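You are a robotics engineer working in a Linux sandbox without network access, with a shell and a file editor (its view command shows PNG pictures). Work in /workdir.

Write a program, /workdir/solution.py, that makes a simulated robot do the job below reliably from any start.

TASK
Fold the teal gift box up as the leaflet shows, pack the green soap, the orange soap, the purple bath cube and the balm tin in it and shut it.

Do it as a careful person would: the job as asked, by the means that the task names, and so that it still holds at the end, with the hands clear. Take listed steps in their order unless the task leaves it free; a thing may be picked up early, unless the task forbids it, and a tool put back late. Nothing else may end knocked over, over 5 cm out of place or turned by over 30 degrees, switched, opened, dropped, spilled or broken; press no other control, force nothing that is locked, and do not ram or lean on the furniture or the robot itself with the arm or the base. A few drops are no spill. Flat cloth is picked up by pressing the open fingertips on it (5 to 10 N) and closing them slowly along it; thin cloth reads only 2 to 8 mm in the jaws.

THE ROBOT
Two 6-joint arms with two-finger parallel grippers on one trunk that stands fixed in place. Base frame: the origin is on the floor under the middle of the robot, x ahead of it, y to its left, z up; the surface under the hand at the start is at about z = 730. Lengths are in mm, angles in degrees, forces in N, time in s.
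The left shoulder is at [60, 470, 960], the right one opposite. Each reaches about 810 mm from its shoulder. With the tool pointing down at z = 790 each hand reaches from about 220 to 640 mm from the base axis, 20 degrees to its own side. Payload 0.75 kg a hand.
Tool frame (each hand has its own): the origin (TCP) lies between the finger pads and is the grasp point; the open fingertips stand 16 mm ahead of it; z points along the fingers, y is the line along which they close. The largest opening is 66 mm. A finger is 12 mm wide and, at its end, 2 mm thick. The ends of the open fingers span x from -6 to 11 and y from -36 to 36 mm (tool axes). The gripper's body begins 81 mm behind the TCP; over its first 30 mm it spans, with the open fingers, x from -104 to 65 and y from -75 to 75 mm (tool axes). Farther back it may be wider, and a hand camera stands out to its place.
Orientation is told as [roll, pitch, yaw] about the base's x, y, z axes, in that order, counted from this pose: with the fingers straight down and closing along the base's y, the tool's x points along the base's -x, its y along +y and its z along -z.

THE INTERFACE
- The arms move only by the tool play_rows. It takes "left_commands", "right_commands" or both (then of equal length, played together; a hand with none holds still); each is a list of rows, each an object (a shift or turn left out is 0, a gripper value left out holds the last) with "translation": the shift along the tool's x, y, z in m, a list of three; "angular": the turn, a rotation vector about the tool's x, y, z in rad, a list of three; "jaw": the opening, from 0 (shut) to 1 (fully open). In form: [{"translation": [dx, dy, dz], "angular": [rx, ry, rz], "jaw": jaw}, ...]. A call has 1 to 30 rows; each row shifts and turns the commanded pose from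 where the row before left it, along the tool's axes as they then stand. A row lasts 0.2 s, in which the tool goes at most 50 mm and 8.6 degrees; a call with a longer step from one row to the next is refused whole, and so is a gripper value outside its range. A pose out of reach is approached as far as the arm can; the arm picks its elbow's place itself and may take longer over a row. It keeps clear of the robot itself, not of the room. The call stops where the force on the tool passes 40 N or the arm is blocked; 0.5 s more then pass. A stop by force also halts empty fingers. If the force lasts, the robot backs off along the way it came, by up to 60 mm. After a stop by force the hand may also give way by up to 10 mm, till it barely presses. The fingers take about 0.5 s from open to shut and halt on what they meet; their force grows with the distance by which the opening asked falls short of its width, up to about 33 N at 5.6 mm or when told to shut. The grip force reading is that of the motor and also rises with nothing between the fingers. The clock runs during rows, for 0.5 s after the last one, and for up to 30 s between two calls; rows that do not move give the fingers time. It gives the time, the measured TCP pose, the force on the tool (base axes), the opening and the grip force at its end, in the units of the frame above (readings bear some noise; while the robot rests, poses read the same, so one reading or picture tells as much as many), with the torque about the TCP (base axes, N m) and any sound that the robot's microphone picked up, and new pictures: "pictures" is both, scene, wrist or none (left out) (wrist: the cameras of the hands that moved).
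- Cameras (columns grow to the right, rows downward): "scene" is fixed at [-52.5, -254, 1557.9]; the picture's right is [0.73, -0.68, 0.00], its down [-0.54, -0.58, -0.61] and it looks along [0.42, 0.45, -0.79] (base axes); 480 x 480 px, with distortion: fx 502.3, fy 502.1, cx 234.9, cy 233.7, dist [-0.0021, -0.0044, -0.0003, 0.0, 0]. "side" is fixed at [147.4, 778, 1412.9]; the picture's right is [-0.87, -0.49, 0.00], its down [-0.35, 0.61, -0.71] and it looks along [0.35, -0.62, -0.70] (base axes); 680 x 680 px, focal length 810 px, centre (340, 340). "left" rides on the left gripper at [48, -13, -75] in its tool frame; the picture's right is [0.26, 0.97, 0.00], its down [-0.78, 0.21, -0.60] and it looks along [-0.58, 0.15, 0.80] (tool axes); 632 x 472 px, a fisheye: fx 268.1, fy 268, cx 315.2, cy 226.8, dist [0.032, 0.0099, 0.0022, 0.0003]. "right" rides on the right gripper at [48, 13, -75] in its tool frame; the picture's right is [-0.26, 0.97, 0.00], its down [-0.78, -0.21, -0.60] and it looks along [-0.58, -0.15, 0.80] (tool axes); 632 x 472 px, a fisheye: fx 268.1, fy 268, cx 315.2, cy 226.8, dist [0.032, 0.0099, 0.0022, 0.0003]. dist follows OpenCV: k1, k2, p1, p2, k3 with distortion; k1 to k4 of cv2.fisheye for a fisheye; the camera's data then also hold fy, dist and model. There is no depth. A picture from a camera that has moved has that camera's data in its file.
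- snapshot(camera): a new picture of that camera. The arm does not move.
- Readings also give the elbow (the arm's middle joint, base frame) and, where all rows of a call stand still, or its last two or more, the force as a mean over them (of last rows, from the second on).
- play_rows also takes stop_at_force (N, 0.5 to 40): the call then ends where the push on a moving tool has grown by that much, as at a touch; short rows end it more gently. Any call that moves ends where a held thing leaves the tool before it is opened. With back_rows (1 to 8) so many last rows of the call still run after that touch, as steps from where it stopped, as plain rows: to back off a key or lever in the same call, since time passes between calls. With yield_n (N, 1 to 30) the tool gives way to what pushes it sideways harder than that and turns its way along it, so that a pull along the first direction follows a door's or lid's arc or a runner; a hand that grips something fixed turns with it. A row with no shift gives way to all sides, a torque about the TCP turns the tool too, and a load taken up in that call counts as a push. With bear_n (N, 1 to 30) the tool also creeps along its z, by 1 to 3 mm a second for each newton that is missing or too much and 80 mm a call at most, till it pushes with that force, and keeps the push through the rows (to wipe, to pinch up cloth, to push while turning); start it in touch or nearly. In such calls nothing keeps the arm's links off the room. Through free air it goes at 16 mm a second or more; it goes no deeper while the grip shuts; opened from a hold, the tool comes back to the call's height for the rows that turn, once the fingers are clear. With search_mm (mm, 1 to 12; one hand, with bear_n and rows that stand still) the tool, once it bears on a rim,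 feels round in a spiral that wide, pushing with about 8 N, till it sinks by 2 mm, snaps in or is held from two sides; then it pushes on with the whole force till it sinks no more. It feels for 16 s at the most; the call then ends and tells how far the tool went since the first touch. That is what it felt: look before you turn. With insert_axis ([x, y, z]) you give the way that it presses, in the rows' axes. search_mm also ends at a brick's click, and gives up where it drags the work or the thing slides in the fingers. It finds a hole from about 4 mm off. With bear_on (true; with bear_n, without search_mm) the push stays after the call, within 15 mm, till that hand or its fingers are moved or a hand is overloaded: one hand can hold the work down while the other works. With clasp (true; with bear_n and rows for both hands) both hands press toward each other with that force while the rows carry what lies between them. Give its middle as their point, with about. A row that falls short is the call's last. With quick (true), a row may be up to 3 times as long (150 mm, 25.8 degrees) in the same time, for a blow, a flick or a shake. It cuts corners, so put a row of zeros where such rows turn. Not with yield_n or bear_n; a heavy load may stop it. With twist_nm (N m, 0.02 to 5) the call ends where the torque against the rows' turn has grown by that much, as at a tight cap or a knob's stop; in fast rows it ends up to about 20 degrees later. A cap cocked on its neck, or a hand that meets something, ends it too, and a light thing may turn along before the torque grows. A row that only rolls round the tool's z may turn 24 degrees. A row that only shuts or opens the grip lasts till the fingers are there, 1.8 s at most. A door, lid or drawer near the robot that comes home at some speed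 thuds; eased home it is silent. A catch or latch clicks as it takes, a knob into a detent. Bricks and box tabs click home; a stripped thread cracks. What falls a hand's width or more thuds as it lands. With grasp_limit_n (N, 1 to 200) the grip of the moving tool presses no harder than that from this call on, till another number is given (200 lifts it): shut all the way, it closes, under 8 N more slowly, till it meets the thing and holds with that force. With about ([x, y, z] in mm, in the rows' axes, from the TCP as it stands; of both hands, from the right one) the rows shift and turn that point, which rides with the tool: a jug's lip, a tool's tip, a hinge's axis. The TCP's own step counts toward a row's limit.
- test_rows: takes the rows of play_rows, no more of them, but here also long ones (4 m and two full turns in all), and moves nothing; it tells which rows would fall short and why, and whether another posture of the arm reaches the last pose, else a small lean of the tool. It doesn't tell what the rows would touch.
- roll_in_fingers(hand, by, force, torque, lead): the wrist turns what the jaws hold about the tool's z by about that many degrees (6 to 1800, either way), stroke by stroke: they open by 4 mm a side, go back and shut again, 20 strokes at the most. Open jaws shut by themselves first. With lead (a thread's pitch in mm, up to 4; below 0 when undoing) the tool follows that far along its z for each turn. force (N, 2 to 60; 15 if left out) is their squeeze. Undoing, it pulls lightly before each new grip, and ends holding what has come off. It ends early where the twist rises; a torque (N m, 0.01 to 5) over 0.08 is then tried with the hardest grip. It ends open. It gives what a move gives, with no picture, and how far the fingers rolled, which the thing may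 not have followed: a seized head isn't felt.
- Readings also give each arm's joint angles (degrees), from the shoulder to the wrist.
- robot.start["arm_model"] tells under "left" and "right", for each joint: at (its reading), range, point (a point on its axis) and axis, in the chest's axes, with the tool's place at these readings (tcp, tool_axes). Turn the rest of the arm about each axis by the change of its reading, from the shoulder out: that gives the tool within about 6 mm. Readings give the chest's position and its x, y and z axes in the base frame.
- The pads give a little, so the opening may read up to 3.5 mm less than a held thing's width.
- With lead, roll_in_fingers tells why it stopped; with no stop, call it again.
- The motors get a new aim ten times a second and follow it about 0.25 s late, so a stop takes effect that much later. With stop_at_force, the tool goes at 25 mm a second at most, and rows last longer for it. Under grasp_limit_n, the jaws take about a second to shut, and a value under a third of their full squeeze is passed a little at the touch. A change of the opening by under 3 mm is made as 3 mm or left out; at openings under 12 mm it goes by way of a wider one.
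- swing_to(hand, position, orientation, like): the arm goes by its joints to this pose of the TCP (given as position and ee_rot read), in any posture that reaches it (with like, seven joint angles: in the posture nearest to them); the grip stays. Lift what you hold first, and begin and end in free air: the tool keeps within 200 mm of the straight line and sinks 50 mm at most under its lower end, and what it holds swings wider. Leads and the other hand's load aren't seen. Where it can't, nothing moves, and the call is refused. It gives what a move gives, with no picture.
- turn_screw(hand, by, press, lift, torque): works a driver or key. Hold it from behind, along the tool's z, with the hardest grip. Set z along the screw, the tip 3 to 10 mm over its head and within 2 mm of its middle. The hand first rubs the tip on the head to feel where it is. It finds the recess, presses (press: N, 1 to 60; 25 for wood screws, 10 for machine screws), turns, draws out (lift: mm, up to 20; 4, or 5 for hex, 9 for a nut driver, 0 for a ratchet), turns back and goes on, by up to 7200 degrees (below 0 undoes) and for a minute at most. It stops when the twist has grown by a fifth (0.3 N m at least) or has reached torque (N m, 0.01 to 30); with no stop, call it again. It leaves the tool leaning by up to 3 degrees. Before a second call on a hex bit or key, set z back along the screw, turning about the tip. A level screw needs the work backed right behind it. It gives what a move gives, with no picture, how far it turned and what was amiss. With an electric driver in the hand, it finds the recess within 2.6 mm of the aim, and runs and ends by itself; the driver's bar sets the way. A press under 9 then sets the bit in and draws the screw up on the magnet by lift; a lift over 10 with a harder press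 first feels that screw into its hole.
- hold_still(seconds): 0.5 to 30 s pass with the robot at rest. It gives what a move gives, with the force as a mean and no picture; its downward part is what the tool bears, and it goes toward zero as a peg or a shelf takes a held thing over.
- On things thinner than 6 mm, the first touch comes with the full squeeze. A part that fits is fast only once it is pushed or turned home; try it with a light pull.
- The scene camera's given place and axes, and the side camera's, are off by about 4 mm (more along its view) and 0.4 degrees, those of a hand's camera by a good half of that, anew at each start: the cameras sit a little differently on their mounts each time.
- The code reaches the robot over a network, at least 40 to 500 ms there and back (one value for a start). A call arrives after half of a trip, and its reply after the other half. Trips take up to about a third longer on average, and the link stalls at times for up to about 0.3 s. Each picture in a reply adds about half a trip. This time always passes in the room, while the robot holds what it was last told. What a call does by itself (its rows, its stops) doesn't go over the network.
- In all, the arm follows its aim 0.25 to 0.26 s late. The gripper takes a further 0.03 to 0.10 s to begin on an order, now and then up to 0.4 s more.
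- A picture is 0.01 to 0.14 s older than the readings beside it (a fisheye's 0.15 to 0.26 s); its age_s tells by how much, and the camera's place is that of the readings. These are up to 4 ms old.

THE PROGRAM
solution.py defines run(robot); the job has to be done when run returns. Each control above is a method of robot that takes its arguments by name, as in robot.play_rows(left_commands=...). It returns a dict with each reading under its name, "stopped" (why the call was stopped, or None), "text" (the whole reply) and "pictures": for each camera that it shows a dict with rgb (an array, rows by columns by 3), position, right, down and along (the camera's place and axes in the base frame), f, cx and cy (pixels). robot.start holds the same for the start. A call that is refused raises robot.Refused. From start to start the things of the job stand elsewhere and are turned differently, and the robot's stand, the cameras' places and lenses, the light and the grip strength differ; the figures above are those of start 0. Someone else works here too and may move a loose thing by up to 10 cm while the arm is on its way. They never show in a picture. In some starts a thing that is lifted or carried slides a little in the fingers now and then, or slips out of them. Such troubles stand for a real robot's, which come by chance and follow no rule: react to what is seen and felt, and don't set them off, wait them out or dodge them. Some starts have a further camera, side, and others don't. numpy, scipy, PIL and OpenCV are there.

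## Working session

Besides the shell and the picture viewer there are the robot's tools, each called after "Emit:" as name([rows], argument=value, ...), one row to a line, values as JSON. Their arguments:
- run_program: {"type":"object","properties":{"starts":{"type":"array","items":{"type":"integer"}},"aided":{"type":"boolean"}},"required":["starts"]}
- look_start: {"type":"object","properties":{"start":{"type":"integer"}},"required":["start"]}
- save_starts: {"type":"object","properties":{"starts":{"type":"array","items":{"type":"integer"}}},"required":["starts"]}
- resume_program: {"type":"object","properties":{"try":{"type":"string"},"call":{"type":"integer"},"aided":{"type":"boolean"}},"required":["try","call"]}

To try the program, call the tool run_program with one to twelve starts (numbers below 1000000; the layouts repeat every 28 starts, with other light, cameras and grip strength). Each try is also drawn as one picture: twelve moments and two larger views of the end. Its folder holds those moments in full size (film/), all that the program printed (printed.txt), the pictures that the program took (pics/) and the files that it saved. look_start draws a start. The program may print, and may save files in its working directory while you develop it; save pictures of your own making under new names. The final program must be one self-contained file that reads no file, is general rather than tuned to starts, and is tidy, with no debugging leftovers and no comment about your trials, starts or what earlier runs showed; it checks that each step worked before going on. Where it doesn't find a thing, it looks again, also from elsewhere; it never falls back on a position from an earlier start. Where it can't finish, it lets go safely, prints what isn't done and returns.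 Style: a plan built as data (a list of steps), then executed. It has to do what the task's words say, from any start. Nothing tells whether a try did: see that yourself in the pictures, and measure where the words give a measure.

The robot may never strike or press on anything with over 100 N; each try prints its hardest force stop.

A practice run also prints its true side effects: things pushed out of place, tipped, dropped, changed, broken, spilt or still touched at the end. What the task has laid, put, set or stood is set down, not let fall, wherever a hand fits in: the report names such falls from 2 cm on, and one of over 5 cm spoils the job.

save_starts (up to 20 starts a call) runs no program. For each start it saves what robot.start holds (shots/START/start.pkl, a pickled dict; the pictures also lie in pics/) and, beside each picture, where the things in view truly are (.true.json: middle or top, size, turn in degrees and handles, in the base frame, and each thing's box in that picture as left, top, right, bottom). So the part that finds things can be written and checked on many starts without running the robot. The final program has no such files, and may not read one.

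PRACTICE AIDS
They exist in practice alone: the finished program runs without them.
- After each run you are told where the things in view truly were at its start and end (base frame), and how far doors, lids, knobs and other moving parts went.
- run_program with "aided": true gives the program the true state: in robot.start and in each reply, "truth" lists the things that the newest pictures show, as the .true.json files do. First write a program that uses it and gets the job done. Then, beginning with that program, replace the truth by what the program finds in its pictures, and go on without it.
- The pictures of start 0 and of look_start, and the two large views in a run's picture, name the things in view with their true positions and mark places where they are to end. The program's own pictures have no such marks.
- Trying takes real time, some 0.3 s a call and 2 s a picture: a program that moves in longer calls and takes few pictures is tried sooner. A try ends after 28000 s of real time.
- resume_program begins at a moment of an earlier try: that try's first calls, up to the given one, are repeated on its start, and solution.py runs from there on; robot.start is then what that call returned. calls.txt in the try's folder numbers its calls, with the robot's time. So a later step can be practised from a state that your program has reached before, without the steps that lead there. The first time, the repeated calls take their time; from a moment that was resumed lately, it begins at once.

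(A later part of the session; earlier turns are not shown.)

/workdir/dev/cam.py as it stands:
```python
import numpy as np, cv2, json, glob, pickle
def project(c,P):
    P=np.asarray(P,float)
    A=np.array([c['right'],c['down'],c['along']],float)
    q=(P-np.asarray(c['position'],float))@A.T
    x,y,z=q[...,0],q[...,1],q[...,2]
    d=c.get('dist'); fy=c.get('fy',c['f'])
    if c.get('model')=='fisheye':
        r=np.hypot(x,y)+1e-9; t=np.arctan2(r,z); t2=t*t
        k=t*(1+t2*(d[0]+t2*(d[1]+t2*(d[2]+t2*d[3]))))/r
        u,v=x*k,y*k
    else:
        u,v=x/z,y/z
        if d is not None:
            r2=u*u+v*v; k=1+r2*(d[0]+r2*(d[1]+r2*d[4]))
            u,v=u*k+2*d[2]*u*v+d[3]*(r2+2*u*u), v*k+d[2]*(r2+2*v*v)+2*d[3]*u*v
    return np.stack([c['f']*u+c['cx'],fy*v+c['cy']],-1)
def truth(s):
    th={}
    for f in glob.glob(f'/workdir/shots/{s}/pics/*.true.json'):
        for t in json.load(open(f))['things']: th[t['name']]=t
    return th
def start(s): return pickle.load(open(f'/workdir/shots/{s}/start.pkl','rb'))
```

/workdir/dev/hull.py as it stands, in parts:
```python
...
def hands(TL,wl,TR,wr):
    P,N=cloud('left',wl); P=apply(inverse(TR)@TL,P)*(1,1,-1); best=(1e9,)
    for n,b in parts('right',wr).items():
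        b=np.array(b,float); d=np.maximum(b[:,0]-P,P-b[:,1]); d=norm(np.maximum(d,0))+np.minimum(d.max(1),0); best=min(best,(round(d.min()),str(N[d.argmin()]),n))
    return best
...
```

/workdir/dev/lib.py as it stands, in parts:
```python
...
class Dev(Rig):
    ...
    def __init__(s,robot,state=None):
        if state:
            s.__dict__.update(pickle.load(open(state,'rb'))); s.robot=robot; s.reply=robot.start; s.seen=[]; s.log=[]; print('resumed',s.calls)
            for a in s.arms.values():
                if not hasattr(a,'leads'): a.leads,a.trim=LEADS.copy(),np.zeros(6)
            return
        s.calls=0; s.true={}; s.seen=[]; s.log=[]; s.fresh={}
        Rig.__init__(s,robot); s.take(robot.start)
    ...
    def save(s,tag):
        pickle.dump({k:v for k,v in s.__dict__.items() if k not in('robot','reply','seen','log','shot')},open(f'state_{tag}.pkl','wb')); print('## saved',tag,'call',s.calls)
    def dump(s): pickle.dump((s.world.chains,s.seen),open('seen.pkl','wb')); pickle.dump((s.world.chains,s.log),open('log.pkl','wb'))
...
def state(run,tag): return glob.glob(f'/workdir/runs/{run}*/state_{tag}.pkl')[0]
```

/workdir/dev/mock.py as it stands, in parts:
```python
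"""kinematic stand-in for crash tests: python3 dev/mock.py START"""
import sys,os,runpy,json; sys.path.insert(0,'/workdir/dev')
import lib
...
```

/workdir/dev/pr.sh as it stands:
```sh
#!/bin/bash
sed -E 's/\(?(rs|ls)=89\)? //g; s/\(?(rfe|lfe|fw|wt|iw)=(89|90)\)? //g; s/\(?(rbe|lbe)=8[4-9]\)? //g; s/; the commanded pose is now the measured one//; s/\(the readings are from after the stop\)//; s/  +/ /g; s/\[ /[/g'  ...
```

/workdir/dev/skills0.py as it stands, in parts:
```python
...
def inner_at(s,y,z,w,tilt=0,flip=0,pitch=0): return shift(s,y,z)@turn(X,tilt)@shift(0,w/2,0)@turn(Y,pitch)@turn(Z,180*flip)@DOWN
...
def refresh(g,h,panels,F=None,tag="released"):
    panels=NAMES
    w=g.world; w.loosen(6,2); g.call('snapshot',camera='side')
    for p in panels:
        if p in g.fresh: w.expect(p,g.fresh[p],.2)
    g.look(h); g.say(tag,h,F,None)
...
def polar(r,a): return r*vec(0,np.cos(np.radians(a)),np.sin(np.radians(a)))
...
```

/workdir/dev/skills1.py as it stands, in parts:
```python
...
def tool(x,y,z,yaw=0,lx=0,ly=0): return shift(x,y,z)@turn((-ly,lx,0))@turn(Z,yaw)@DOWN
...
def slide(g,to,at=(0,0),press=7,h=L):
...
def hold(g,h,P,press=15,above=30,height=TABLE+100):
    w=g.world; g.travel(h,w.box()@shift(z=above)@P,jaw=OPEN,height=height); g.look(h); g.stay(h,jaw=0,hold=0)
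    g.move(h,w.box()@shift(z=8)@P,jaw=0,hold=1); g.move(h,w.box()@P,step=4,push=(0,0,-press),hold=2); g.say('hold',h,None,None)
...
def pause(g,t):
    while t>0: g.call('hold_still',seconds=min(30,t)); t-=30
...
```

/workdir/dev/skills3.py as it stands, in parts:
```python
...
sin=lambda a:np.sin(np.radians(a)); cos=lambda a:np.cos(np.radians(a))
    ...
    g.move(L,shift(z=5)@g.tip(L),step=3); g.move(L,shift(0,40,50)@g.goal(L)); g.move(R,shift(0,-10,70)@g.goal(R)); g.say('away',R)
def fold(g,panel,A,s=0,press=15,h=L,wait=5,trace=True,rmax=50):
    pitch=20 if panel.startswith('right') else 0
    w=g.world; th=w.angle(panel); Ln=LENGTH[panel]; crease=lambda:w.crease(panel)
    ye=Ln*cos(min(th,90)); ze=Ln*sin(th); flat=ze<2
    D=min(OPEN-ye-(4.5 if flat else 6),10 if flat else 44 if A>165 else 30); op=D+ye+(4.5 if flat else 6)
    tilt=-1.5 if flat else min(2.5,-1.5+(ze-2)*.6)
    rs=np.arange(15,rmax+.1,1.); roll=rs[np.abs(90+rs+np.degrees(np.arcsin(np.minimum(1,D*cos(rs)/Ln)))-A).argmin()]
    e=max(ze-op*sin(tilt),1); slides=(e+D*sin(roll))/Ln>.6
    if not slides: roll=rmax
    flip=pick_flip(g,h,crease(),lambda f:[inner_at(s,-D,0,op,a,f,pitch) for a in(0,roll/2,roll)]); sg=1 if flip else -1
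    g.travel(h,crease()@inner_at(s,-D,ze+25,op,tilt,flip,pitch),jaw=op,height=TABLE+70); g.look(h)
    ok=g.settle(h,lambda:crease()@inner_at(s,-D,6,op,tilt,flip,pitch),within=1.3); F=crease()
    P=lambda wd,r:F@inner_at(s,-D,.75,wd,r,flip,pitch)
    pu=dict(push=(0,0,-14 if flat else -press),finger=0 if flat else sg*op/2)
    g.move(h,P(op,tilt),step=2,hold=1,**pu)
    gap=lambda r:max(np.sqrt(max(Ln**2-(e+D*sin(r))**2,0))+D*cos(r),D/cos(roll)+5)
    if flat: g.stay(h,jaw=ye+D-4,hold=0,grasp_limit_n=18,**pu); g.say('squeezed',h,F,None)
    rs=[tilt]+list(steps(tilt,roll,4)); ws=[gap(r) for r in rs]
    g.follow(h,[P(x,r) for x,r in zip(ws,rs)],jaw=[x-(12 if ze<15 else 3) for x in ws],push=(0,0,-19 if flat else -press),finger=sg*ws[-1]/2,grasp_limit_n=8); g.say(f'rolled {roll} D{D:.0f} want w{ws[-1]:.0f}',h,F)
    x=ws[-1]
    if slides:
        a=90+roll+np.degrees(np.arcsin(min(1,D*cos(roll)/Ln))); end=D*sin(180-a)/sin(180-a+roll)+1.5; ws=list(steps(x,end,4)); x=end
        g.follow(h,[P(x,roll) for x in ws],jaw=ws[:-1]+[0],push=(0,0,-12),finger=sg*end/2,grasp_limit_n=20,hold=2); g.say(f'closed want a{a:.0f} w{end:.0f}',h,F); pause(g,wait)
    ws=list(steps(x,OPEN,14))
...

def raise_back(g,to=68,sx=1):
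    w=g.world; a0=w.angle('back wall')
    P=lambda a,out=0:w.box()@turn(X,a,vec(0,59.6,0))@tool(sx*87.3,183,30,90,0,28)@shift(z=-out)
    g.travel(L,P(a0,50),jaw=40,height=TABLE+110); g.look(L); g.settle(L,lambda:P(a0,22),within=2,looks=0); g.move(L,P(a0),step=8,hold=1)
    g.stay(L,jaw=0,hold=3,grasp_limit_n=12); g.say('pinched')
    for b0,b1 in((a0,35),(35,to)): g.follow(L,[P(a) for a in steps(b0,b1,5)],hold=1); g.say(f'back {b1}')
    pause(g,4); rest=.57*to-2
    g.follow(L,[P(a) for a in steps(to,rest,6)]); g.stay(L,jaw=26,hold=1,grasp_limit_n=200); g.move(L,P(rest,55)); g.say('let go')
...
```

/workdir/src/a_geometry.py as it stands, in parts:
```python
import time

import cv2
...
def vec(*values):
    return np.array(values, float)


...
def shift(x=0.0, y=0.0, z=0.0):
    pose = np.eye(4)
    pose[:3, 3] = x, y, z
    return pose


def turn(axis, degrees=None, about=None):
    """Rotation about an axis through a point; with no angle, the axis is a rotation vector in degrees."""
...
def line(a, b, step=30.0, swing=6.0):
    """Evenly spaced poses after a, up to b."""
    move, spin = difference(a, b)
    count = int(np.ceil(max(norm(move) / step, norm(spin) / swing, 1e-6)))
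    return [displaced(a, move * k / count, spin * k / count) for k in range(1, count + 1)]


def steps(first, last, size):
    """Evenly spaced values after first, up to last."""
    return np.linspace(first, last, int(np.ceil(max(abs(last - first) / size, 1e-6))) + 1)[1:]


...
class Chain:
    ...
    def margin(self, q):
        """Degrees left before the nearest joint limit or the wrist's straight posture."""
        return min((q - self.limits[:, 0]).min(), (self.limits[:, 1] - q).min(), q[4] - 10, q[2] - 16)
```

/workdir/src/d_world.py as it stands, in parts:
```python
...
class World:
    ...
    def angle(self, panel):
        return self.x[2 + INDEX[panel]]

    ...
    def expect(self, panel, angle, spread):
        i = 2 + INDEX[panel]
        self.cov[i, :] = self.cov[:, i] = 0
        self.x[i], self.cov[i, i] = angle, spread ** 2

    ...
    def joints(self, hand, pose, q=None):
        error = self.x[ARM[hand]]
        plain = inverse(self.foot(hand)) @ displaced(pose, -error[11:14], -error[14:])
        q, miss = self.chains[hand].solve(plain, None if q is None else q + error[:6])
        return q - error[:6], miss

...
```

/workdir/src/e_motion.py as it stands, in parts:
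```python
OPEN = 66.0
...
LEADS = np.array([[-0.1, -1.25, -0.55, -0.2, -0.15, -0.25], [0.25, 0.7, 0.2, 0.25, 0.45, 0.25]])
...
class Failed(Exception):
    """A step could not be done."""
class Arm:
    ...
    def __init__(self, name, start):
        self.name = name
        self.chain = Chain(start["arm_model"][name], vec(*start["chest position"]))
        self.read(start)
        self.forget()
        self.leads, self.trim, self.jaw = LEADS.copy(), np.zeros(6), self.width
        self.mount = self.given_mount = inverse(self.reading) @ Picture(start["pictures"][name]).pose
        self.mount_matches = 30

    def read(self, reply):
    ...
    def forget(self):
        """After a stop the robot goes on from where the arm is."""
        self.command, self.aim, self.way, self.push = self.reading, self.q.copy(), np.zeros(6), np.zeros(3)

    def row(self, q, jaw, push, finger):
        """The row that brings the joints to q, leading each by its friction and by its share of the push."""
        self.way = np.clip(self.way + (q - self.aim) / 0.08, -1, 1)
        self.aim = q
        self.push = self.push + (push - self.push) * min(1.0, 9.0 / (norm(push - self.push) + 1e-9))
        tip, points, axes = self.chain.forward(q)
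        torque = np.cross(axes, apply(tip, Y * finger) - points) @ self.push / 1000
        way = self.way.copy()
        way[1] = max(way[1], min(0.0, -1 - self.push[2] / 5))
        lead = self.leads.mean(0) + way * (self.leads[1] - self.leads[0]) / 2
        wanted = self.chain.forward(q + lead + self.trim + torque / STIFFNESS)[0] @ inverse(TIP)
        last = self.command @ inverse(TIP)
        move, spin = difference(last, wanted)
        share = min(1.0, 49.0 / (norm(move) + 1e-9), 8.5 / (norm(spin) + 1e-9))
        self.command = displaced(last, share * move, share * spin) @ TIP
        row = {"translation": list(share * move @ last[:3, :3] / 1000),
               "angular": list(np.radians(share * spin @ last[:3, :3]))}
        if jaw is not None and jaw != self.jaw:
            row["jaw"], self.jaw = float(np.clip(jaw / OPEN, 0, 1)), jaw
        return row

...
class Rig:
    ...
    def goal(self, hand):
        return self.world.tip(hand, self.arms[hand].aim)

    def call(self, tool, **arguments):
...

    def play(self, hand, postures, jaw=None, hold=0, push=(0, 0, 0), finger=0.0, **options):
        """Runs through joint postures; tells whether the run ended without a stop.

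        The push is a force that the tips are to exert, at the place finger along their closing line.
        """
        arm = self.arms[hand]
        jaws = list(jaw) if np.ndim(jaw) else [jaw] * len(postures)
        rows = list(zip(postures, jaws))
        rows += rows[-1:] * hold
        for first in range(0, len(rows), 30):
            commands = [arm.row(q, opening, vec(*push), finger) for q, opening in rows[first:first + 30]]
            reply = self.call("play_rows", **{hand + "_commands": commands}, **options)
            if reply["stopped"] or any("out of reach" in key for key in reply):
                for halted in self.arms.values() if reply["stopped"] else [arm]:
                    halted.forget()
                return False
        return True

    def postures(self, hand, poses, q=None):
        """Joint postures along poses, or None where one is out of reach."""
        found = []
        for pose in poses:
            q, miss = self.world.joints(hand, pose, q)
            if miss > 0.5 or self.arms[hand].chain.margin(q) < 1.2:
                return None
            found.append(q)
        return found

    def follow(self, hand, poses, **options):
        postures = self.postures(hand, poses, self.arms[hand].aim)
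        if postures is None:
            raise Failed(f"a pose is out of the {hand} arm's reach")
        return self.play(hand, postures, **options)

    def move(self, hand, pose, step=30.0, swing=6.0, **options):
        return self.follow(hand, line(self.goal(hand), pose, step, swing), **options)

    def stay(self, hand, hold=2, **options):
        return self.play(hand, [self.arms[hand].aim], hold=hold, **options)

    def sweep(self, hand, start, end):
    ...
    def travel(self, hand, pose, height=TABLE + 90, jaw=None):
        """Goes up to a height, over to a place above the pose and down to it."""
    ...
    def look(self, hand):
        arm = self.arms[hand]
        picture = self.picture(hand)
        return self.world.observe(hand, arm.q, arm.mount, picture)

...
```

```bash
cd /workdir; python3 - <<'E'
s=open('dev/skills3.py').read()
s=s.replace("pitch=20 if panel.startswith('right') else 0","pitch=13 if panel.startswith('right') else 0").replace("    if slides:\n        a=90","    if slides and A>120:\n        a=90").replace("    if not slides: roll=rmax\n","    if not slides or A<120: roll=rmax\n")
s+='''
def straddle(g,th,dirn,wd,s=48,G=45,yaw=0,off=.75):
    """rear finger's inner tip corner on the lid, G from its end"""
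    p=vec(s,59.6,53.9)+polar(111.7-G,90+th)+polar(off,th)
    return shift(*p)@turn(X,th+dirn-90)@shift(0,-wd/2,0)@turn(Z,yaw)@DOWN
def span(phi,G=45,r=27):
    x,y=G+r*cos(phi)+.75*sin(phi),r*sin(phi)-.75*cos(phi)+.75; return np.degrees(np.arctan2(y,x)),np.hypot(x,y)
def shut(g,s=48,yaw=0,PHI=112):
    w=g.world; a=w.angle('back wall'); B=w.box()
    def push(ab,r,off):
        p=vec(s,59.6,0)+polar(53.9,min(ab,90))+polar(r,ab)+polar(off,ab-90)
        return B@tool(*p,yaw,0,np.interp(ab,(45,90,140),(50,50,44)))
    g.travel(L,push(a,112,25),jaw=0,height=TABLE+200); g.say('behind')
    g.follow(L,[push(x,np.interp(x,(50,80,140),(105,90,67)),np.interp(x,(40,90,140),(14,3,1))) for x in [a]+list(steps(a,140,5))],hold=1); g.say('140')
    S=lambda th,d,x:B@straddle(g,th,d,x,s,yaw=yaw)
    ws=[14,28,42,56,66]; g.follow(L,[S(50,-4,x) for x in ws],jaw=ws,hold=1); g.say('open')
    D=[(d,66) for d in(2,8,14)]+[span(p) for p in steps(50,PHI,8)]
    g.follow(L,[S(50,d,x) for d,x in D],jaw=[x for d,x in D],hold=1); g.say('folded')
    d,x=D[-1]
    for t0,t1 in((50,62),(62,71)): g.follow(L,[S(t,d,x) for t in steps(t0,t1,3)],hold=1); g.say(f'in {t1}')
    g.follow(L,[S(71,d-6,x+10)]+[S(71,e,x+12) for e in steps(d-6,-4,6)],jaw=x+12,hold=1); g.say('rolled back'); x+=12
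    g.move(R,shift(z=6)@g.goal(R),step=3); g.move(R,shift(0,-40,40)@g.goal(R)); g.say('holder gone')
    g.follow(L,[S(t,-4,x) for t in steps(71,91,4)],hold=2); g.say('shut')
    g.move(L,shift(z=5)@g.goal(L),step=2); g.move(L,shift(0,60,90)@g.goal(L)); g.say('away'); pause(g,20); g.say('later')
'''
open('dev/skills3.py','w').write(s)
E
cat > /tmp/t.py <<'E'
import sys; sys.path.insert(0,'/workdir/dev')
from skills3 import *
d=pickle.load(open(state('035','l'),'rb')); w=d['world']
def ik(h,T):
    q,m=w.joints(h,T); return f"{q.round(0)} miss{m:.0f} mar{w.chains[h].margin(q):.0f}"
B=shift(340,205,TABLE+.75)
for hx,hyaw,lx,s,yaw in((-55,180,-12,50,0),(-55,0,-12,50,0),(-55,180,15,50,0),(-60,180,-20,50,0),(55,0,15,-50,180),(-55,180,-12,50,180)):
    H=tool(hx,-56,54.5,hyaw,lx,-45); print(hx,hyaw,lx,s,yaw,'hold',ik(R,B@H),'| raise',hands(turn(X,68,vec(0,59.6,0))@tool(87.3,183,30,90,0,28),2,H,0))
    for th,phi in((50,None),(50,112),(71,112)):
        dd,x=span(phi) if phi else (-4,66); P=straddle(None,th,dd,x,s,yaw=yaw); print('   ',th,phi,round(dd),round(x),ik(L,B@P),hands(P,x,H,0))
E
python3 /tmp/t.py
```

```text
-55 180 -12 50 0 hold [  70.   48.   79.   37.    6. -146.] miss0 mar-4 | raise (80, 'rail', 'rail')
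    50 None -4 66 [ 22.  19. 118.  60.  45. -28.] miss0 mar35 (95, 'f-1_0', 'stalk')
    50 112 36 44 [ 40.  24. 100.  -1.  54.  36.] miss0 mar44 (50, 'stalk', 'rail')
    71 112 36 44 [ 48.  38.  84. -17.  72.  51.] miss0 mar32 (33, 'rail', 'stalk')
-55 0 -12 50 0 hold [69. 48. 78. 38.  7. 33.] miss0 mar-3 | raise (74, 'rail', 'rail')
    50 None -4 66 [ 22.  19. 118.  60.  45. -28.] miss0 mar35 (87, 'f-1_0', 'block')
    50 112 36 44 [ 40.  24. 100.  -1.  54.  36.] miss0 mar44 (44, 'stalk', 'rail')
    71 112 36 44 [ 48.  38.  84. -17.  72.  51.] miss0 mar32 (-8, 'rail', 'block')
-55 180 15 50 0 hold [  61.   56.   64.   58.   39. -160.] miss0 mar14 | raise (56, 'rail', 'rail')
    50 None -4 66 [ 22.  19. 118.  60.  45. -28.] miss0 mar35 (48, 'f-1_14', 'rail')
    50 112 36 44 [ 40.  24. 100.  -1.  54.  36.] miss0 mar44 (15, 'rail', 'rail')
    71 112 36 44 [ 48.  38.  84. -17.  72.  51.] miss0 mar32 (-14, 'stalk', 'rail')
-60 180 -20 50 0 hold [ 73.  48.  82. -75.   3. -35.] miss0 mar-7 | raise (97, 'rail', 'rail')
    50 None -4 66 [ 22.  19. 118.  60.  45. -28.] miss0 mar35 (106, 'f-1_0', 'stalk')
    50 112 36 44 [ 40.  24. 100.  -1.  54.  36.] miss0 mar44 (67, 'stalk', 'rail')
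    71 112 36 44 [ 48.  38.  84. -17.  72.  51.] miss0 mar32 (46, 'stalk', 'stalk')
55 0 15 -50 180 hold [51. 75. 25. 46. 58. 34.] miss4 mar-5 | raise (22, 'stalk', 'rail')
    50 None -4 66 [ 31.   6. 139.  74.  37. 143.] miss0 mar27 (84, 'f1_0', 'stalk')
    50 112 36 44 [  51.   13.  119.   -1.   47. -133.] miss0 mar37 (63, 'rail', 'stalk')
    71 112 36 44 [  58.   28.  103.  -14.   65. -118.] miss0 mar42 (37, 'rail', 'stalk')
-55 180 -12 50 180 hold [  70.   48.   79.   37.    6. -146.] miss0 mar-4 | raise (80, 'rail', 'rail')
    50 None -4 66 [ 23.  18. 120.  61.  45. 152.] miss0 mar23 (91, 'f1_36', 'rail')
    50 112 36 44 [  40.   23.  101.   -1.   54. -143.] miss0 mar32 (50, 'block', 'rail')
    71 112 36 44 [  48.   37.   85.  -17.   72. -128.] miss0 mar33 (-11, 'block', 'rail')
```

```bash
cd /workdir; sed -i 's/for hx,hyaw,lx,s,yaw in.*/for hx,hyaw,lx,s,yaw in((-70,180,0,58,0),(-70,180,4,58,0),(-70,90,4,58,0),(-70,-90,4,58,0)):/; s/lx,-45)/lx,-47)/' /tmp/t.py; python3 /tmp/t.py
cat > solution.py <<'E'
import sys; sys.path.insert(0,'/workdir/dev')
from skills3 import *
def run(robot):
    g=Dev(robot,state('034','j')); w=g.world
    try:
        for p,A,r,goal in(('right lid wing',156,46,86.5),('left lid wing',156,48,86.5),('lid flap',110,48,48)):
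            for k in range(4):
                fold(g,p,A,rmax=r if w.angle(p)<60 else 36)
                if w.angle(p)>goal: break
        slide(g,(340,205),press=9); g.save('l')
        g.move(L,shift(0,120,0)@g.goal(L))
        hold(g,R,tool(-70,-56,54.5,180,3,-47),press=10)
        raise_back(g); w.expect('back wall',33,5); w.expect('lid',1,1); g.move(L,shift(-60,0,30)@g.goal(L),jaw=OPEN); g.look(L); a=w.angle('back wall'); print('bw',a); g.save('m')
        shut(g,s=58)
    finally: g.dump()
E
python3 dev/mock.py 19 runs/034_start19/state_j.pkl 2>&1 | tail -4 | cut -c1-130
```

```text
-70 180 0 58 0 hold [  67.   49.   78.   64.   18. -170.] miss0 mar5 | raise (76, 'rail', 'rail')
    50 None -4 66 [ 22.  20. 116.  59.  46. -27.] miss0 mar36 (97, 'f-1_36', 'rail')
    50 112 36 44 [39. 25. 98. -1. 55. 35.] miss0 mar45 (51, 'stalk', 'rail')
    71 112 36 44 [ 47.  39.  82. -17.  73.  51.] miss0 mar31 (37, 'stalk', 'rail')
-70 180 4 58 0 hold [  65.   50.   76.   64.   23. -169.] miss0 mar6 | raise (71, 'rail', 'rail')
    50 None -4 66 [ 22.  20. 116.  59.  46. -27.] miss0 mar36 (89, 'f-1_24', 'rail')
    50 112 36 44 [39. 25. 98. -1. 55. 35.] miss0 mar45 (46, 'stalk', 'rail')
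    71 112 36 44 [ 47.  39.  82. -17.  73.  51.] miss0 mar31 (29, 'stalk', 'rail')
-70 90 4 58 0 hold [ 65.  50.  74.  62.  23. -77.] miss0 mar13 | raise (53, 'rail', 'block')
    50 None -4 66 [ 22.  20. 116.  59.  46. -27.] miss0 mar36 (68, 'f-1_0', 'rail')
    50 112 36 44 [39. 25. 98. -1. 55. 35.] miss0 mar45 (35, 'stalk', 'block')
    71 112 36 44 [ 47.  39.  82. -17.  73.  51.] miss0 mar31 (14, 'rail', 'rail')
-70 -90 4 58 0 hold [ 65.  50.  76.  65.  23. 100.] miss0 mar13 | raise (82, 'rail', 'stalk')
    50 None -4 66 [ 22.  20. 116.  59.  46. -27.] miss0 mar36 (74, 'f-1_0', 'rail')
    50 112 36 44 [39. 25. 98. -1. 55. 35.] miss0 mar45 (54, 'stalk', 'stalk')
    71 112 36 44 [ 47.  39.  82. -17.  73.  51.] miss0 mar31 (15, 'rail', 'rail')
656 t209 holder gone: [ 59.2 -29.7  91.5] [-23.3  -0.5   0. ] err[ 1.2 -0.7  4.2] F[0. 0. 0.] w56.10655582461795 g0.0 | (rs=89) (l
658 t211 shut: [ 58.2 -35.6  55.3] [-3. -0. -0.] err[ 0.2 -0.5  0.4] F[0. 0. 0.] w56.10655582461795 g0.0 | (rs=89) (ls=89) (rfe=90
661 t214 away: [ 58.4  24.6 153.9] [-3.3 -0.4  0. ] err[ 0.5 -0.3  4. ] F[0. 0. 0.] w56.10655582461795 g0.0 | (rs=89) (ls=89) (rfe
663 t214 later: [ 58.4  24.6 153.9] [-3.3 -0.4  0. ] err[ 0.5 -0.3  4. ] F[0. 0. 0.] w56.10655582461795 g0.0 | (rs=89) (ls=89) (rf
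```

Emit:
resume_program(try="034_start19", call=463, aided=true)

```text
start 19: the program crashed; ended at 961 s after 158 calls; force stops 3, the hardest at 48 N; side effects: gift box is still touched; picture: runs/038_start19/film.png
truly, at the start (base frame, mm): teal gift box middle [380.0, 225.0, 731.0], turned -8.0 degrees; green soap middle [463.0, -88.0, 747.0], turned -146.0 degrees; teal gift box inside top [380.0, 226.0, 732.0], turned -8.0 degrees; orange soap middle [346.0, -58.0, 747.0], turned -153.0 degrees; purple bath cube middle [388.0, -131.0, 747.0], turned -144.0 degrees; balm tin middle [421.0, -15.0, 747.0], turned -150.0 degrees; teal gift box front wall middle [368.0, 139.0, 731.0], turned to -0.0 degrees (shut 90.0, open 0.0); teal gift box wall top middle [364.0, 110.0, 731.0], turned to -0.0 degrees (shut 90.0, open 0.0); teal gift box inner wall middle [360.0, 81.0, 731.0], turned to 0.0 degrees (shut 90.0, open 0.0); teal gift box right front ear middle [485.0, 123.0, 731.0], turned to -0.0 degrees (shut 90.0, open 0.0); teal gift box right side middle [497.0, 209.0, 731.0], turned to -0.0 degrees (shut 90.0, open 0.0); teal gift box left front ear middle [251.0, 155.0, 731.0], turned to -0.0 degrees (shut 90.0, open 0.0); teal gift box left side middle [263.0, 241.0, 731.0], turned to -0.0 degrees (shut 90.0, open 0.0); teal gift box back wall middle [392.0, 311.0, 731.0], turned to -0.0 degrees (shut 90.0, open 0.0); bamboo soap board middle [404.0, -73.0, 734.0], turned -150.0 degrees; teal gift box right back ear middle [508.0, 294.0, 731.0], turned to 0.0 degrees (shut 90.0, open 0.0)
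truly, at the end (base frame, mm): teal gift box middle [463.0, 606.0, 731.0], turned 41.0 degrees; green soap middle [463.0, -88.0, 747.0], turned -146.0 degrees; orange soap middle [346.0, -58.0, 747.0], turned -153.0 degrees; purple bath cube middle [388.0, -131.0, 747.0], turned -144.0 degrees; balm tin middle [421.0, -15.0, 747.0], turned -150.0 degrees; teal gift box front wall middle [502.0, 560.0, 758.0], turned to 89.5 degrees (shut 90.0, open 0.0); teal gift box wall top middle [500.0, 562.0, 785.0], turned to 89.8 degrees (shut 90.0, open 0.0); teal gift box right back ear middle [471.0, 692.0, 758.0], turned to 84.3 degrees (shut 90.0, open 0.0); teal gift box left back ear middle [378.0, 610.0, 757.0], turned to 87.1 degrees (shut 90.0, open 0.0); teal gift box right side middle [532.0, 665.0, 758.0], turned to 89.3 degrees (shut 90.0, open 0.0); teal gift box back wall middle [407.0, 671.0, 731.0], turned to 0.0 degrees (shut 90.0, open 0.0); teal gift box left side middle [394.0, 547.0, 758.0], turned to 91.4 degrees (shut 90.0, open 0.0); small yellow t-shirt middle [618.0, 684.0, 756.0], its own corners (two of the hem, then the upper outer ends) [[555.0, 702.0, 732.0], [595.0, 613.0, 732.0], [619.0, 588.0, 731.0], [570.0, 764.0, 731.0]], the middle of its top edge [717.0, 660.0, 732.0], 20% lying open; teal gift box lid middle [353.0, 735.0, 731.0], turned to -0.0 degrees (shut 90.0, open 0.0); teal gift box right lid wing middle [417.0, 794.0, 751.0], turned to 91.3 degrees (shut 90.0, open 0.0); teal gift box left lid wing middle [284.0, 680.0, 751.0], turned to 90.6 degrees (shut 90.0, open 0.0)
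truly, parts that move: teal gift box front wall turns from 90 (shut) to 0 (open) degrees: -0 at the start, -0 to 90.5 on the way, 89.5 at the end; teal gift box wall top turns from 90 (shut) to 0 (open) degrees: -0 at the start, -0 to 90.4 on the way, 89.8 at the end; teal gift box inner wall turns from 90 (shut) to 0 (open) degrees: 0 at the start, 0 to 125.9 on the way, 89.5 at the end; teal gift box right front ear turns from 90 (shut) to 0 (open) degrees: -0 at the start, -0 to 90 on the way, 89.6 at the end; teal gift box right side turns from 90 (shut) to 0 (open) degrees: -0 at the start, -0 to 89.3 on the way, 89.3 at the end; teal gift box left front ear turns from 90 (shut) to 0 (open) degrees: -0 at the start, -0 to 90 on the way, 89.6 at the end; teal gift box left side turns from 90 (shut) to 0 (open) degrees: -0 at the start, -0 to 91.5 on the way, 91.4 at the end; teal gift box back wall turns from 90 (shut) to 0 (open) degrees: -0 at the start, -2.5 to 4.5 on the way, 0 at the end
  43.4] ([467.0, 605.0, 736.0], 41.0, 3)
  look 592 left 17 [473.1 598.9  43.3] ([467.0, 605.0, 736.0], 41.0, 3)
597 t930 squeezed: [-5.7 16.9 -6.3] [-1.9  1.2  0. ] err[-5.7 -3.7 -6.2] F[-4. -2. 11.] w53.3 g0.2 | rs=89 ls=91 (rfe=90) (lfe=90) rbe=84 lbe=87 (fw=90) (wt=90) (iw=89) bw=2 lid=1 rlw=91 llw=91 box 467 605 736 y41 t3
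599 t933 rolled 48 D10 want w53: [-5.4  5.2 10.2] [46.3  0.1  0.9] err[-5.2 -2.5 -9.3] F[-8.  9. 17.] w41.4 g0.1 | rs=89 ls=91 (rfe=90) (lfe=90) rbe=84 lbe=87 (fw=90) (wt=90) (iw=89) bw=2 lid=2 rlw=91 llw=91 box 466 606 736 y41 t3
603 t936 released: [ 1.5 12.6 84.1] [24.4 -0.5  0.1] err[ 1.5 -2.7  3.2] F[ 5. -1. -4.] w65.5 g0.1 | rs=89 ls=91 (rfe=90) (lfe=90) rbe=84 lbe=87 (fw=90) (wt=90) (iw=89) bw=2 lid=1 rlw=91 llw=91 box 467 605 736 y41 t3
  look 607 left 17 [472.9 600.3  43.4] ([467.0, 605.0, 736.0], 41.0, 3)
612 t948 squeezed: [-7.1 17.3 -5.7] [-1.8  1.5  0.4] err[-7.1 -3.4 -5.6] F[-2. -0. 10.] w54.8 g0.9 | rs=89 ls=91 (rfe=90) (lfe=90) rbe=84 lbe=87 (fw=90) (wt=90) (iw=89) bw=2 lid=1 rlw=91 llw=91 box 467 605 736 y41 t3
614 t951 rolled 48 D10 want w53: [-6.4  5.4 10.6] [46.7 -0.   1.1] err[-6.2 -2.4 -8.8] F[-8.  9. 16.] w41.1 g0.0 | rs=89 ls=91 (rfe=90) (lfe=90) rbe=84 lbe=87 (fw=90) (wt=90) (iw=89) bw=2 lid=2 rlw=91 llw=91 box 465 607 736 y41 t3
618 t954 released: [ 2.  13.6 85.5] [24.7 -0.8  0.6] err[ 1.9 -1.6  4.8] F[10. -2. -3.] w65.9 g0.1 | rs=89 ls=91 (rfe=90) (lfe=90) rbe=84 lbe=87 (fw=90) (wt=90) (iw=89) bw=2 lid=1 rlw=91 llw=91 box 465 607 735 y41 t3
Traceback (most recent call last):
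  File "solution.py", line 10, in run
    slide(g,(340,205),press=9); g.save('l')
    ~~~~~^^^^^^^^^^^^^^^^^^^^^
  File "/workdir/dev/skills1.py", line 16, in slide
    g.move(h,shift(*move*(1+4/norm(move)))@T,step=12,push=(0,0,-press),hold=1); d=g.tip(h)[:2,3]-T0[:2,3]
    ~~~~~~^^^^^^^^^^^^^^^^^^^^^^^^^^^^^^^^^^^^^^^^^^^^^^^^^^^^^^^^^^^^^^^^^^^^
  File "/workdir/src/e_motion.py", line 134, in move
    return self.follow(hand, line(self.goal(hand), pose, step, swing), **options)
           ~~~~~~~~~~~^^^^^^^^^^^^^^^^^^^^^^^^^^^^^^^^^^^^^^^^^^^^^^^^^^^^^^^^^^^
  File "/workdir/src/e_motion.py", line 130, in follow
    raise Failed(f"a pose is out of the {hand} arm's reach")
lib.Failed: a pose is out of the left arm's reach
```

```bash
cd /workdir; dev/pr.sh 038 | head -32
```

```text
resumed 463
472 t744 squeezed: [1.7 20.6 2. ] [-1.3 12.6 -0.4] err[1.8 -0.2 2.1] F[-2. -10. 23.] w55.1 g5.1 | llw=1 box 401 185 731 y0 t0
474 t747 rolled 46 D10 want w53: [0.1 6.5 20.7] [45.6 7.6 9.6] err[1. -2. 1.] F[-1. 11. 18.] w48.5 g5.0 | rlw=54 llw=1 box 403 182 731 y1 t0
478 t750 released: [-1.2 15.2 79.8] [23.8 12.3 4.7] err[-1.3 -0.2 0. ] F[-1. -1. -5.] w65.9 g0.0 | rlw=24 llw=1 box 394 182 731 y1 t0
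488 t764 rolled 46.0 D17 want w49: [1.2 -0.4 19.8] [45.8 7.8 9.7] err[1.3 -1.2 0.4] F[3. 9. 14.] w47.0 g2.1 | rlw=76 llw=1 box 394 182 731 y2 t0
490 t767 closed want a150 w10: [0.2 2.1 28.6] [49.9 7.7 9.9] err[0.2 15.4 24.2] F[-6. 7. 38.] w24.1 g16.1 | rlw=86 llw=1 box 394 181 731 y2 t0
495 t776 released: [-1.2 8.9 80.8] [23.4 12.4 4.8] err[-1.2 0.3 1.3] F[-1. -2. -6.] w65.9 g0.0 | rlw=49 llw=1 box 392 180 731 y3 t0
505 t790 rolled 36.0 D29 want w41: [0.9 -14.2 14.1] [35.6 9.2 8.4] err[1. -1.9 0.5] F[3. 9. 11.] w39.6 g0.0 | rlw=101 llw=1 box 392 181 731 y3 t0
507 t793 closed want a156 w15: [-0.2 -21.5 8.4] [36.8 9.8 8.1] err[-0.2 1.6 3.2] F[0. 7. 11.] w8.1 g18.8 | rlw=146 llw=1 box 390 181 731 y3 t0
512 t802 released: [-2. -2.3 79.1] [18.4 12.7 4.2] err[-2. 0.5 2.1] F[0. -2. -7.] w65.9 g0.0 | rlw=79 llw=1 box 385 180 731 y3 t0
519 t812 rolled 34.0 D30 want w41: [1.4 -17.6 12.3] [33.5 9.4 8. ] err[1.4 -4.9 -1. ] F[-0. 0. 19.] w36.3 g0.1 | rlw=109 llw=1 box 385 180 731 y3 t0
521 t815 closed want a156 w16: [1.6 -23.9 6.4] [34.5 9.6 8.2] err[1.6 -0.5 1.1] F[1. 6. 13.] w11.8 g17.5 | rlw=155 llw=1 box 386 180 731 y3 t0
526 t823 released: [0.1 -3.4 76.6] [17.4 12.7 3.7] err[0.2 -0.1 0.1] F[-0. -2. -6.] w65.9 g0.0 | rlw=92 llw=1 box 381 179 731 y3 t0
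535 t840 squeezed: [0.2 19.5 0.3] [1.5 -0.2 -179.3] err[0.2 -1.3 0.3] F[4. 6. 24.] w57.4 g10.8 | rlw=92 llw=1 box 381 179 731 y3 t0
!! 536 stopped in row 14 (left hand): the force on the tool passed its limit at 41 N {}
537 t844 rolled 48 D10 want w53: [-0.8 7.7 21. ] [-47.8 0.1 -179.5] err[0. 0. 0.] F[-2. -4. 4.] w51.4 g6.3 | rlw=92 llw=60 box 380 178 731 y3 t0
541 t846 released: [1.5 9.8 82. ] [-22.9 -0.3 -179.6] err[1.5 -5.5 1.7] F[-3. -8. -4.] w65.9 g0.1 | rlw=92 llw=28 box 383 178 731 y3 t0
!! 550 stopped in row 13 (left hand): the held thing left the tool {}
551 t861 rolled 48.0 D18 want w46: [-0.2 -1.5 17.8] [-48. 0.3 -179.9] err[0. 0. 0.] F[-1. -2. 7.] w42.2 g0.0 | rlw=92 llw=93 box 383 177 731 y3 t0
553 t864 closed want a153 w10: [-0.6 -11.8 4.3] [-48.4 0.2 180. ] err[-0.6 3.1 -0.2] F[6. 15. 28.] w6.7 g22.6 | rlw=92 llw=154 box 380 176 731 y3 t0
!! 555 stopped in row 2 (left hand): the force on the tool passed its limit at 47 N {}
 look 558 left 24 [357.9 171.1 6.3] ([368.0, 176.0, 827.0], 3.0, 29)
558 t873 released: [1.5 0.4 74.6] [-23.6 -0.2 -179.7] err[1.4 -6.3 -5.9] F[-3. -8. -4.] w9.6 g1.3 | bw=-2 lid=-4 rlw=92 llw=142 box 368 176 827 y3 t29
567 t892 squeezed: [-7.8 21. -11.8] [-0.9 1.7 -0.1] err[-7.8 0.4 -11.7] F[0. -0. 6.] w52.2 g1.3 | bw=2 lid=2 flap=1 rlw=91 llw=93 box 487 574 743 y70 t6
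!! 568 stopped in row 13 (left hand): the force on the tool passed its limit at 48 N {}
569 t895 rolled 48 D10 want w53: [3.6 4.2 17.1] [34.9 0.7 -1.1] err[0. 0. 0.] F[3. -6. 5.] w40.7 g0.0 | ls=92 lbe=98 bw=4 flap=1 rlw=91 llw=91 box 472 610 736 y43 t4
573 t898 released: [-3. 20.7 84.8] [24.3 -0.5 0.7] err[-3.1 5.5 4.4] F[5. -7. -2.] w65.5 g0.1 | ls=91 bw=2 flap=1 rlw=91 llw=91 box 466 608 736 y41 t3
582 t912 squeezed: [-5.8 20.1 -6.3] [-1.7 1. 0.1] err[-5.8 -0.5 -6.3] F[0. 3. 10.] w55.9 g7.4 | ls=91 bw=2 flap=1 rlw=91 llw=91 box 466 608 736 y41 t3
584 t915 rolled 48 D10 want w52: [-5.7 6.6 10. ] [46.2 0.3 1.1] err[-5.6 -1.4 -10.3] F[-8. 8. 14.] w39.2 g0.0 | ls=91 bw=2 lid=2 rlw=91 llw=91 box 466 606 737 y41 t4
588 t918 released: [2.1 13.7 86.3] [24.3 -0.9 -0.1] err[2.1 -1.7 5.2] F[1. 0. -6.] w65.9 g0.0 | ls=91 bw=2 lid=1 rlw=91 llw=91 box 467 605 736 y41 t3
 look 590 left 23 [473.4 598.7 43.4] ([467.0, 605.0, 736.0], 41.0, 3)
 look 592 left 17 [473.1 598.9 43.3] ([467.0, 605.0, 736.0], 41.0, 3)
```

```bash
cd /workdir; python3 - <<'E'
s=open('src/e_motion.py').read()
a=s.index("    def play(self"); b=s.index("    def postures(self")
s=s[:a]+'''    def play(self, hand, postures, jaw=None, hold=0, push=(0, 0, 0), finger=0.0, **options):
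        """Runs through joint postures; tells whether the run came to its end.

        The push is a force that the tips are to exert, at the place finger along their closing line.
        A run that is stopped while it pushes on purpose, or because card left the jaws, is taken up again.
        """
        arm, push = self.arms[hand], vec(*push)
        jaws = list(jaw) if np.ndim(jaw) else [jaw] * len(postures)
        rows = list(zip(postures, jaws))
        rows += rows[-1:] * hold
        stops = 0
        while rows:
            commands = [arm.row(q, opening, push, finger) for q, opening in rows[:30]]
            reply = self.call("play_rows", **{hand + "_commands": commands}, **options)
            if any("out of reach" in key for key in reply):
                arm.forget()
                return False
            if not reply["stopped"]:
                rows = rows[30:]
                continue
            stops += 1
            emptied = "left the tool" in reply["stopped"]
            self.recover(hand)
            if stops > 3 or not (emptied or push.any()) or "stop_at_force" in options:
                return False
            row = re.search(r"row (\\d+)", reply["stopped"])
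            rows = rows[max(0, min(int(row[1]), len(rows)) - 2) if row else 0:]
            push = push if emptied else 0.6 * push
        return True

    def recover(self, hand):
        """A stop ends all commands, so a hand that was holding the work down takes that up again."""
        for name, arm in self.arms.items():
            aim, push, finger = arm.aim, arm.push, arm.finger
            arm.forget()
            if name != hand and push.any():
                self.call("play_rows", **{name + "_commands": [arm.row(aim, None, push, finger) for _ in range(3)]})

    def release(self, hand, opening):
        """Opens the jaws where they stand, and makes sure of it."""
        for _ in range(3):
            self.stay(hand, jaw=opening, hold=1, grasp_limit_n=200)
            if self.arms[hand].width > opening - 4:
                return
            self.arms[hand].jaw = None
        raise Failed(f"the {hand} jaws don't open")

'''+s[b:]
s=s.replace("""        self.command, self.aim, self.way, self.push = self.reading, self.q.copy(), np.zeros(6), np.zeros(3)
""","""        self.command, self.aim, self.way = self.reading, self.q.copy(), np.zeros(6)
        self.push, self.finger, self.jaw = np.zeros(3), 0.0, None
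""")
s=s.replace("self.leads, self.trim, self.jaw = LEADS.copy(), np.zeros(6), self.width","self.leads, self.trim = LEADS.copy(), np.zeros(6)")
s=s.replace("        self.aim = q\n","        self.aim, self.finger = q, finger\n")
open('src/e_motion.py','w').write(s)
s=open('src/a_geometry.py').read().replace("import time\n","import re\nimport time\n"); open('src/a_geometry.py','w').write(s)
s=open('dev/lib.py').read()
s=s.replace("a.leads,a.trim=LEADS.copy(),np.zeros(6)","a.leads,a.trim,a.finger=LEADS.copy(),np.zeros(6),0.")
open('dev/lib.py','w').write(s)
s=open('dev/skills3.py').read()
s=s.replace("slides=(e+D*sin(roll))/Ln>.6","slides=(e+D*sin(roll))/Ln>.72").replace("press=15,h=L","press=13,h=L").replace("-19 if flat else -press","-15 if flat else -press")
s=s.replace("""    g.follow(h,[F@shift(z=3*k/len(ws))@inner_at(s,-D,.75,x,roll-10*k/len(ws),flip,pitch) for k,x in enumerate(ws,1)],jaw=ws,grasp_limit_n=200)
""","""    g.follow(h,[F@shift(z=z)@inner_at(s,-D,.75,x,roll,flip,pitch) for z in(2,4)]+[F@shift(z=5)@inner_at(s,-D,.75,x,roll-10*k/len(ws),flip,pitch) for k,x in enumerate(ws,1)],jaw=[None,None]+ws,grasp_limit_n=200)
    g.release(h,OPEN)
""").replace("g.move(h,F@inner_at(s,-D-5,Ln+20,OPEN,roll/2,flip,pitch)); refresh(g,h,[panel],F)","g.move(h,F@inner_at(s,-D-5,Ln+20,OPEN,roll/2,flip,pitch)); refresh(g,h,[panel],F); g.save(f'c{g.calls}')")
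open('dev/skills3.py','w').write(s)
E
sed -i "s/'right lid wing',156/'right lid wing',161/; s/'left lid wing',156/'left lid wing',159/; s/w.angle(p)<60/w.angle(p)<35/" solution.py
python3 dev/mock.py 19 runs/034_start19/state_j.pkl 2>&1 | tail -2 | cut -c1-130
```

```text
673 t230 away: [ 58.4  24.6 153.9] [-3.3 -0.4  0. ] err[ 0.5 -0.3  4. ] F[0. 0. 0.] w56.10655582461795 g0.0 | (rs=89) (ls=89) (rfe
675 t230 later: [ 58.4  24.6 153.9] [-3.3 -0.4  0. ] err[ 0.5 -0.3  4. ] F[0. 0. 0.] w56.10655582461795 g0.0 | (rs=89) (ls=89) (rf
```

Emit:
resume_program(try="034_start19", call=463, aided=true)

```text
start 19: the program crashed; ended at 1018 s after 219 calls; force stops 0; side effects: none; picture: runs/039_start19/film.png
truly, at the start (base frame, mm): teal gift box middle [380.0, 225.0, 731.0], turned -8.0 degrees; green soap middle [463.0, -88.0, 747.0], turned -146.0 degrees; teal gift box inside top [380.0, 226.0, 732.0], turned -8.0 degrees; orange soap middle [346.0, -58.0, 747.0], turned -153.0 degrees; purple bath cube middle [388.0, -131.0, 747.0], turned -144.0 degrees; balm tin middle [421.0, -15.0, 747.0], turned -150.0 degrees; teal gift box front wall middle [368.0, 139.0, 731.0], turned to -0.0 degrees (shut 90.0, open 0.0); teal gift box wall top middle [364.0, 110.0, 731.0], turned to -0.0 degrees (shut 90.0, open 0.0); teal gift box inner wall middle [360.0, 81.0, 731.0], turned to 0.0 degrees (shut 90.0, open 0.0); teal gift box right front ear middle [485.0, 123.0, 731.0], turned to -0.0 degrees (shut 90.0, open 0.0); teal gift box right side middle [497.0, 209.0, 731.0], turned to -0.0 degrees (shut 90.0, open 0.0); teal gift box left front ear middle [251.0, 155.0, 731.0], turned to -0.0 degrees (shut 90.0, open 0.0); teal gift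 box left side middle [263.0, 241.0, 731.0], turned to -0.0 degrees (shut 90.0, open 0.0); teal gift box back wall middle [392.0, 311.0, 731.0], turned to -0.0 degrees (shut 90.0, open 0.0); bamboo soap board middle [404.0, -73.0, 734.0], turned -150.0 degrees; teal gift box right back ear middle [508.0, 294.0, 731.0], turned to 0.0 degrees (shut 90.0, open 0.0)
truly, at the end (base frame, mm): teal gift box middle [343.0, 204.0, 731.0], turned -1.0 degrees; green soap middle [463.0, -88.0, 747.0], turned -146.0 degrees; teal gift box inside top [343.0, 205.0, 732.0], turned -1.0 degrees; orange soap middle [346.0, -58.0, 747.0], turned -153.0 degrees; purple bath cube middle [388.0, -131.0, 747.0], turned -144.0 degrees; balm tin middle [421.0, -15.0, 747.0], turned -150.0 degrees; teal gift box left front ear middle [280.0, 148.0, 758.0], turned to 89.6 degrees (shut 90.0, open 0.0); teal gift box wall top middle [342.0, 147.0, 785.0], turned to 89.9 degrees (shut 90.0, open 0.0); teal gift box left side middle [252.0, 206.0, 758.0], turned to 89.3 degrees (shut 90.0, open 0.0); teal gift box right side middle [434.0, 202.0, 758.0], turned to 89.2 degrees (shut 90.0, open 0.0); teal gift box front wall middle [342.0, 144.0, 758.0], turned to 89.5 degrees (shut 90.0, open 0.0); teal gift box inner wall middle [342.0, 149.0, 758.0], turned to 89.4 degrees (shut 90.0, open 0.0); teal gift box right back ear middle [407.0, 261.0, 758.0], turned to 87.1 degrees (shut 90.0, open 0.0); teal gift box left back ear middle [282.0, 264.0, 758.0], turned to 87.4 degrees (shut 90.0, open 0.0); teal gift box back wall middle [345.0, 291.0, 735.0], turned to 7.6 degrees (shut 90.0, open 0.0); teal gift box right lid wing middle [435.0, 372.0, 764.0], turned to 88.5 degrees (shut 90.0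, open 0.0)
truly, parts that move: teal gift box front wall turns from 90 (shut) to 0 (open) degrees: -0 at the start, -0 to 90.5 on the way, 89.5 at the end; teal gift box wall top turns from 90 (shut) to 0 (open) degrees: -0 at the start, -0 to 89.9 on the way, 89.9 at the end; teal gift box inner wall turns from 90 (shut) to 0 (open) degrees: 0 at the start, 0 to 89.4 on the way, 89.4 at the end; teal gift box right front ear turns from 90 (shut) to 0 (open) degrees: -0 at the start, -0 to 89.6 on the way, 89.6 at the end; teal gift box right side turns from 90 (shut) to 0 (open) degrees: -0 at the start, -0 to 89.3 on the way, 89.2 at the end; teal gift box left front ear turns from 90 (shut) to 0 (open) degrees: -0 at the start, -0 to 90.1 on the way, 89.6 at the end; teal gift box left side turns from 90 (shut) to 0 (open) degrees: -0 at the start, -0 to 89.3 on the way, 89.3 at the end; teal gift box back wall turns from 90 (shut) to 0 (open) degrees: -0 at the start, -0.2 to 25.2 on the way, 7.6 at the end
9.   47.7] [-50.7  -0.   -0.4] err[-0.8 -0.8 -0.2] F[-7. -1.  6.] w0.0 g20.3 | (rs=89) ls=89 (rfe=90) lfe=90 (rbe=87) lbe=87 fw=90 wt=90 iw=89 bw=1 lid=-1 flap=98 rlw=88 (llw=1) box 343 206 731 y-1 t0
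671 t1006 140: [55.5  7.9 97.7] [-44.    0.1  -0. ] err[-2.5 -1.  -0. ] F[-7.  3.  3.] w0.0 g19.9 | rs=89 ls=89 (rfe=90) lfe=90 rbe=87 lbe=87 fw=90 wt=90 iw=89 bw=8 (lid=-1) (flap=98) rlw=88 (llw=1) box 344 205 731 y-1 t0
673 t1008 open: [ 55.4 -14.7 118.5] [-43.7   0.2   0.1] err[-2.6  0.  -1.8] F[-2.  0. -6.] w65.9 g0.0 | rs=89 ls=89 (rfe=90) lfe=90 rbe=87 lbe=87 fw=90 wt=90 iw=89 bw=8 (lid=-1) (flap=98) rlw=88 (llw=1) box 344 205 731 y-1 t0
675 t1011 folded: [ 56.  -11.8  97.3] [-3.3 -0.   0.2] err[-2.   1.2 -1.5] F[-9.  8.  1.] w43.7 g0.0 | rs=89 ls=89 (rfe=90) lfe=90 rbe=87 lbe=87 fw=90 wt=90 iw=89 bw=8 (lid=-1) (flap=98) rlw=88 (llw=1) box 344 205 731 y-1 t0
677 t1013 in 62: [ 56.1 -19.   81.3] [ 8.5 -0.   0.2] err[-1.9  1.7 -1.4] F[-10.   9.   1.] w43.7 g0.1 | rs=89 ls=89 (rfe=90) lfe=90 rbe=87 lbe=87 fw=90 wt=90 iw=89 bw=8 (lid=-1) (flap=98) rlw=88 (llw=1) box 344 205 731 y-1 t0
679 t1014 in 71: [ 55.4 -23.   68.8] [17.9 -0.3  0.1] err[-2.6  1.3 -1. ] F[-10.  10.   2.] w43.7 g0.0 | rs=89 ls=89 (rfe=90) lfe=90 rbe=87 lbe=87 fw=90 wt=90 iw=89 bw=8 (lid=-1) (flap=98) rlw=88 (llw=1) box 344 205 731 y-1 t0
681 t1017 rolled back: [ 57.5 -28.6  85.9] [-22.8   0.   -0. ] err[-0.5  0.4 -1.3] F[10. -6. -4.] w55.9 g0.0 | rs=89 ls=89 (rfe=90) lfe=90 rbe=87 lbe=87 fw=90 wt=90 iw=89 bw=8 (lid=-1) (flap=98) rlw=88 (llw=1) box 344 205 731 y-1 t0
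Traceback (most recent call last):
  File "solution.py", line 14, in run
    shut(g,s=58)
    ~~~~^^^^^^^^
  File "/workdir/dev/skills3.py", line 73, in shut
    g.move(R,shift(z=6)@g.goal(R),step=3); g.move(R,shift(0,-40,40)@g.goal(R)); g.say('holder gone')
                                           ~~~~~~^^^^^^^^^^^^^^^^^^^^^^^^^^^^^
  File "/workdir/src/e_motion.py", line 164, in move
    return self.follow(hand, line(self.goal(hand), pose, step, swing), **options)
           ~~~~~~~~~~~^^^^^^^^^^^^^^^^^^^^^^^^^^^^^^^^^^^^^^^^^^^^^^^^^^^^^^^^^^^
  File "/workdir/src/e_motion.py", line 160, in follow
    raise Failed(f"a pose is out of the {hand} arm's reach")
lib.Failed: a pose is out of the right arm's reach
```

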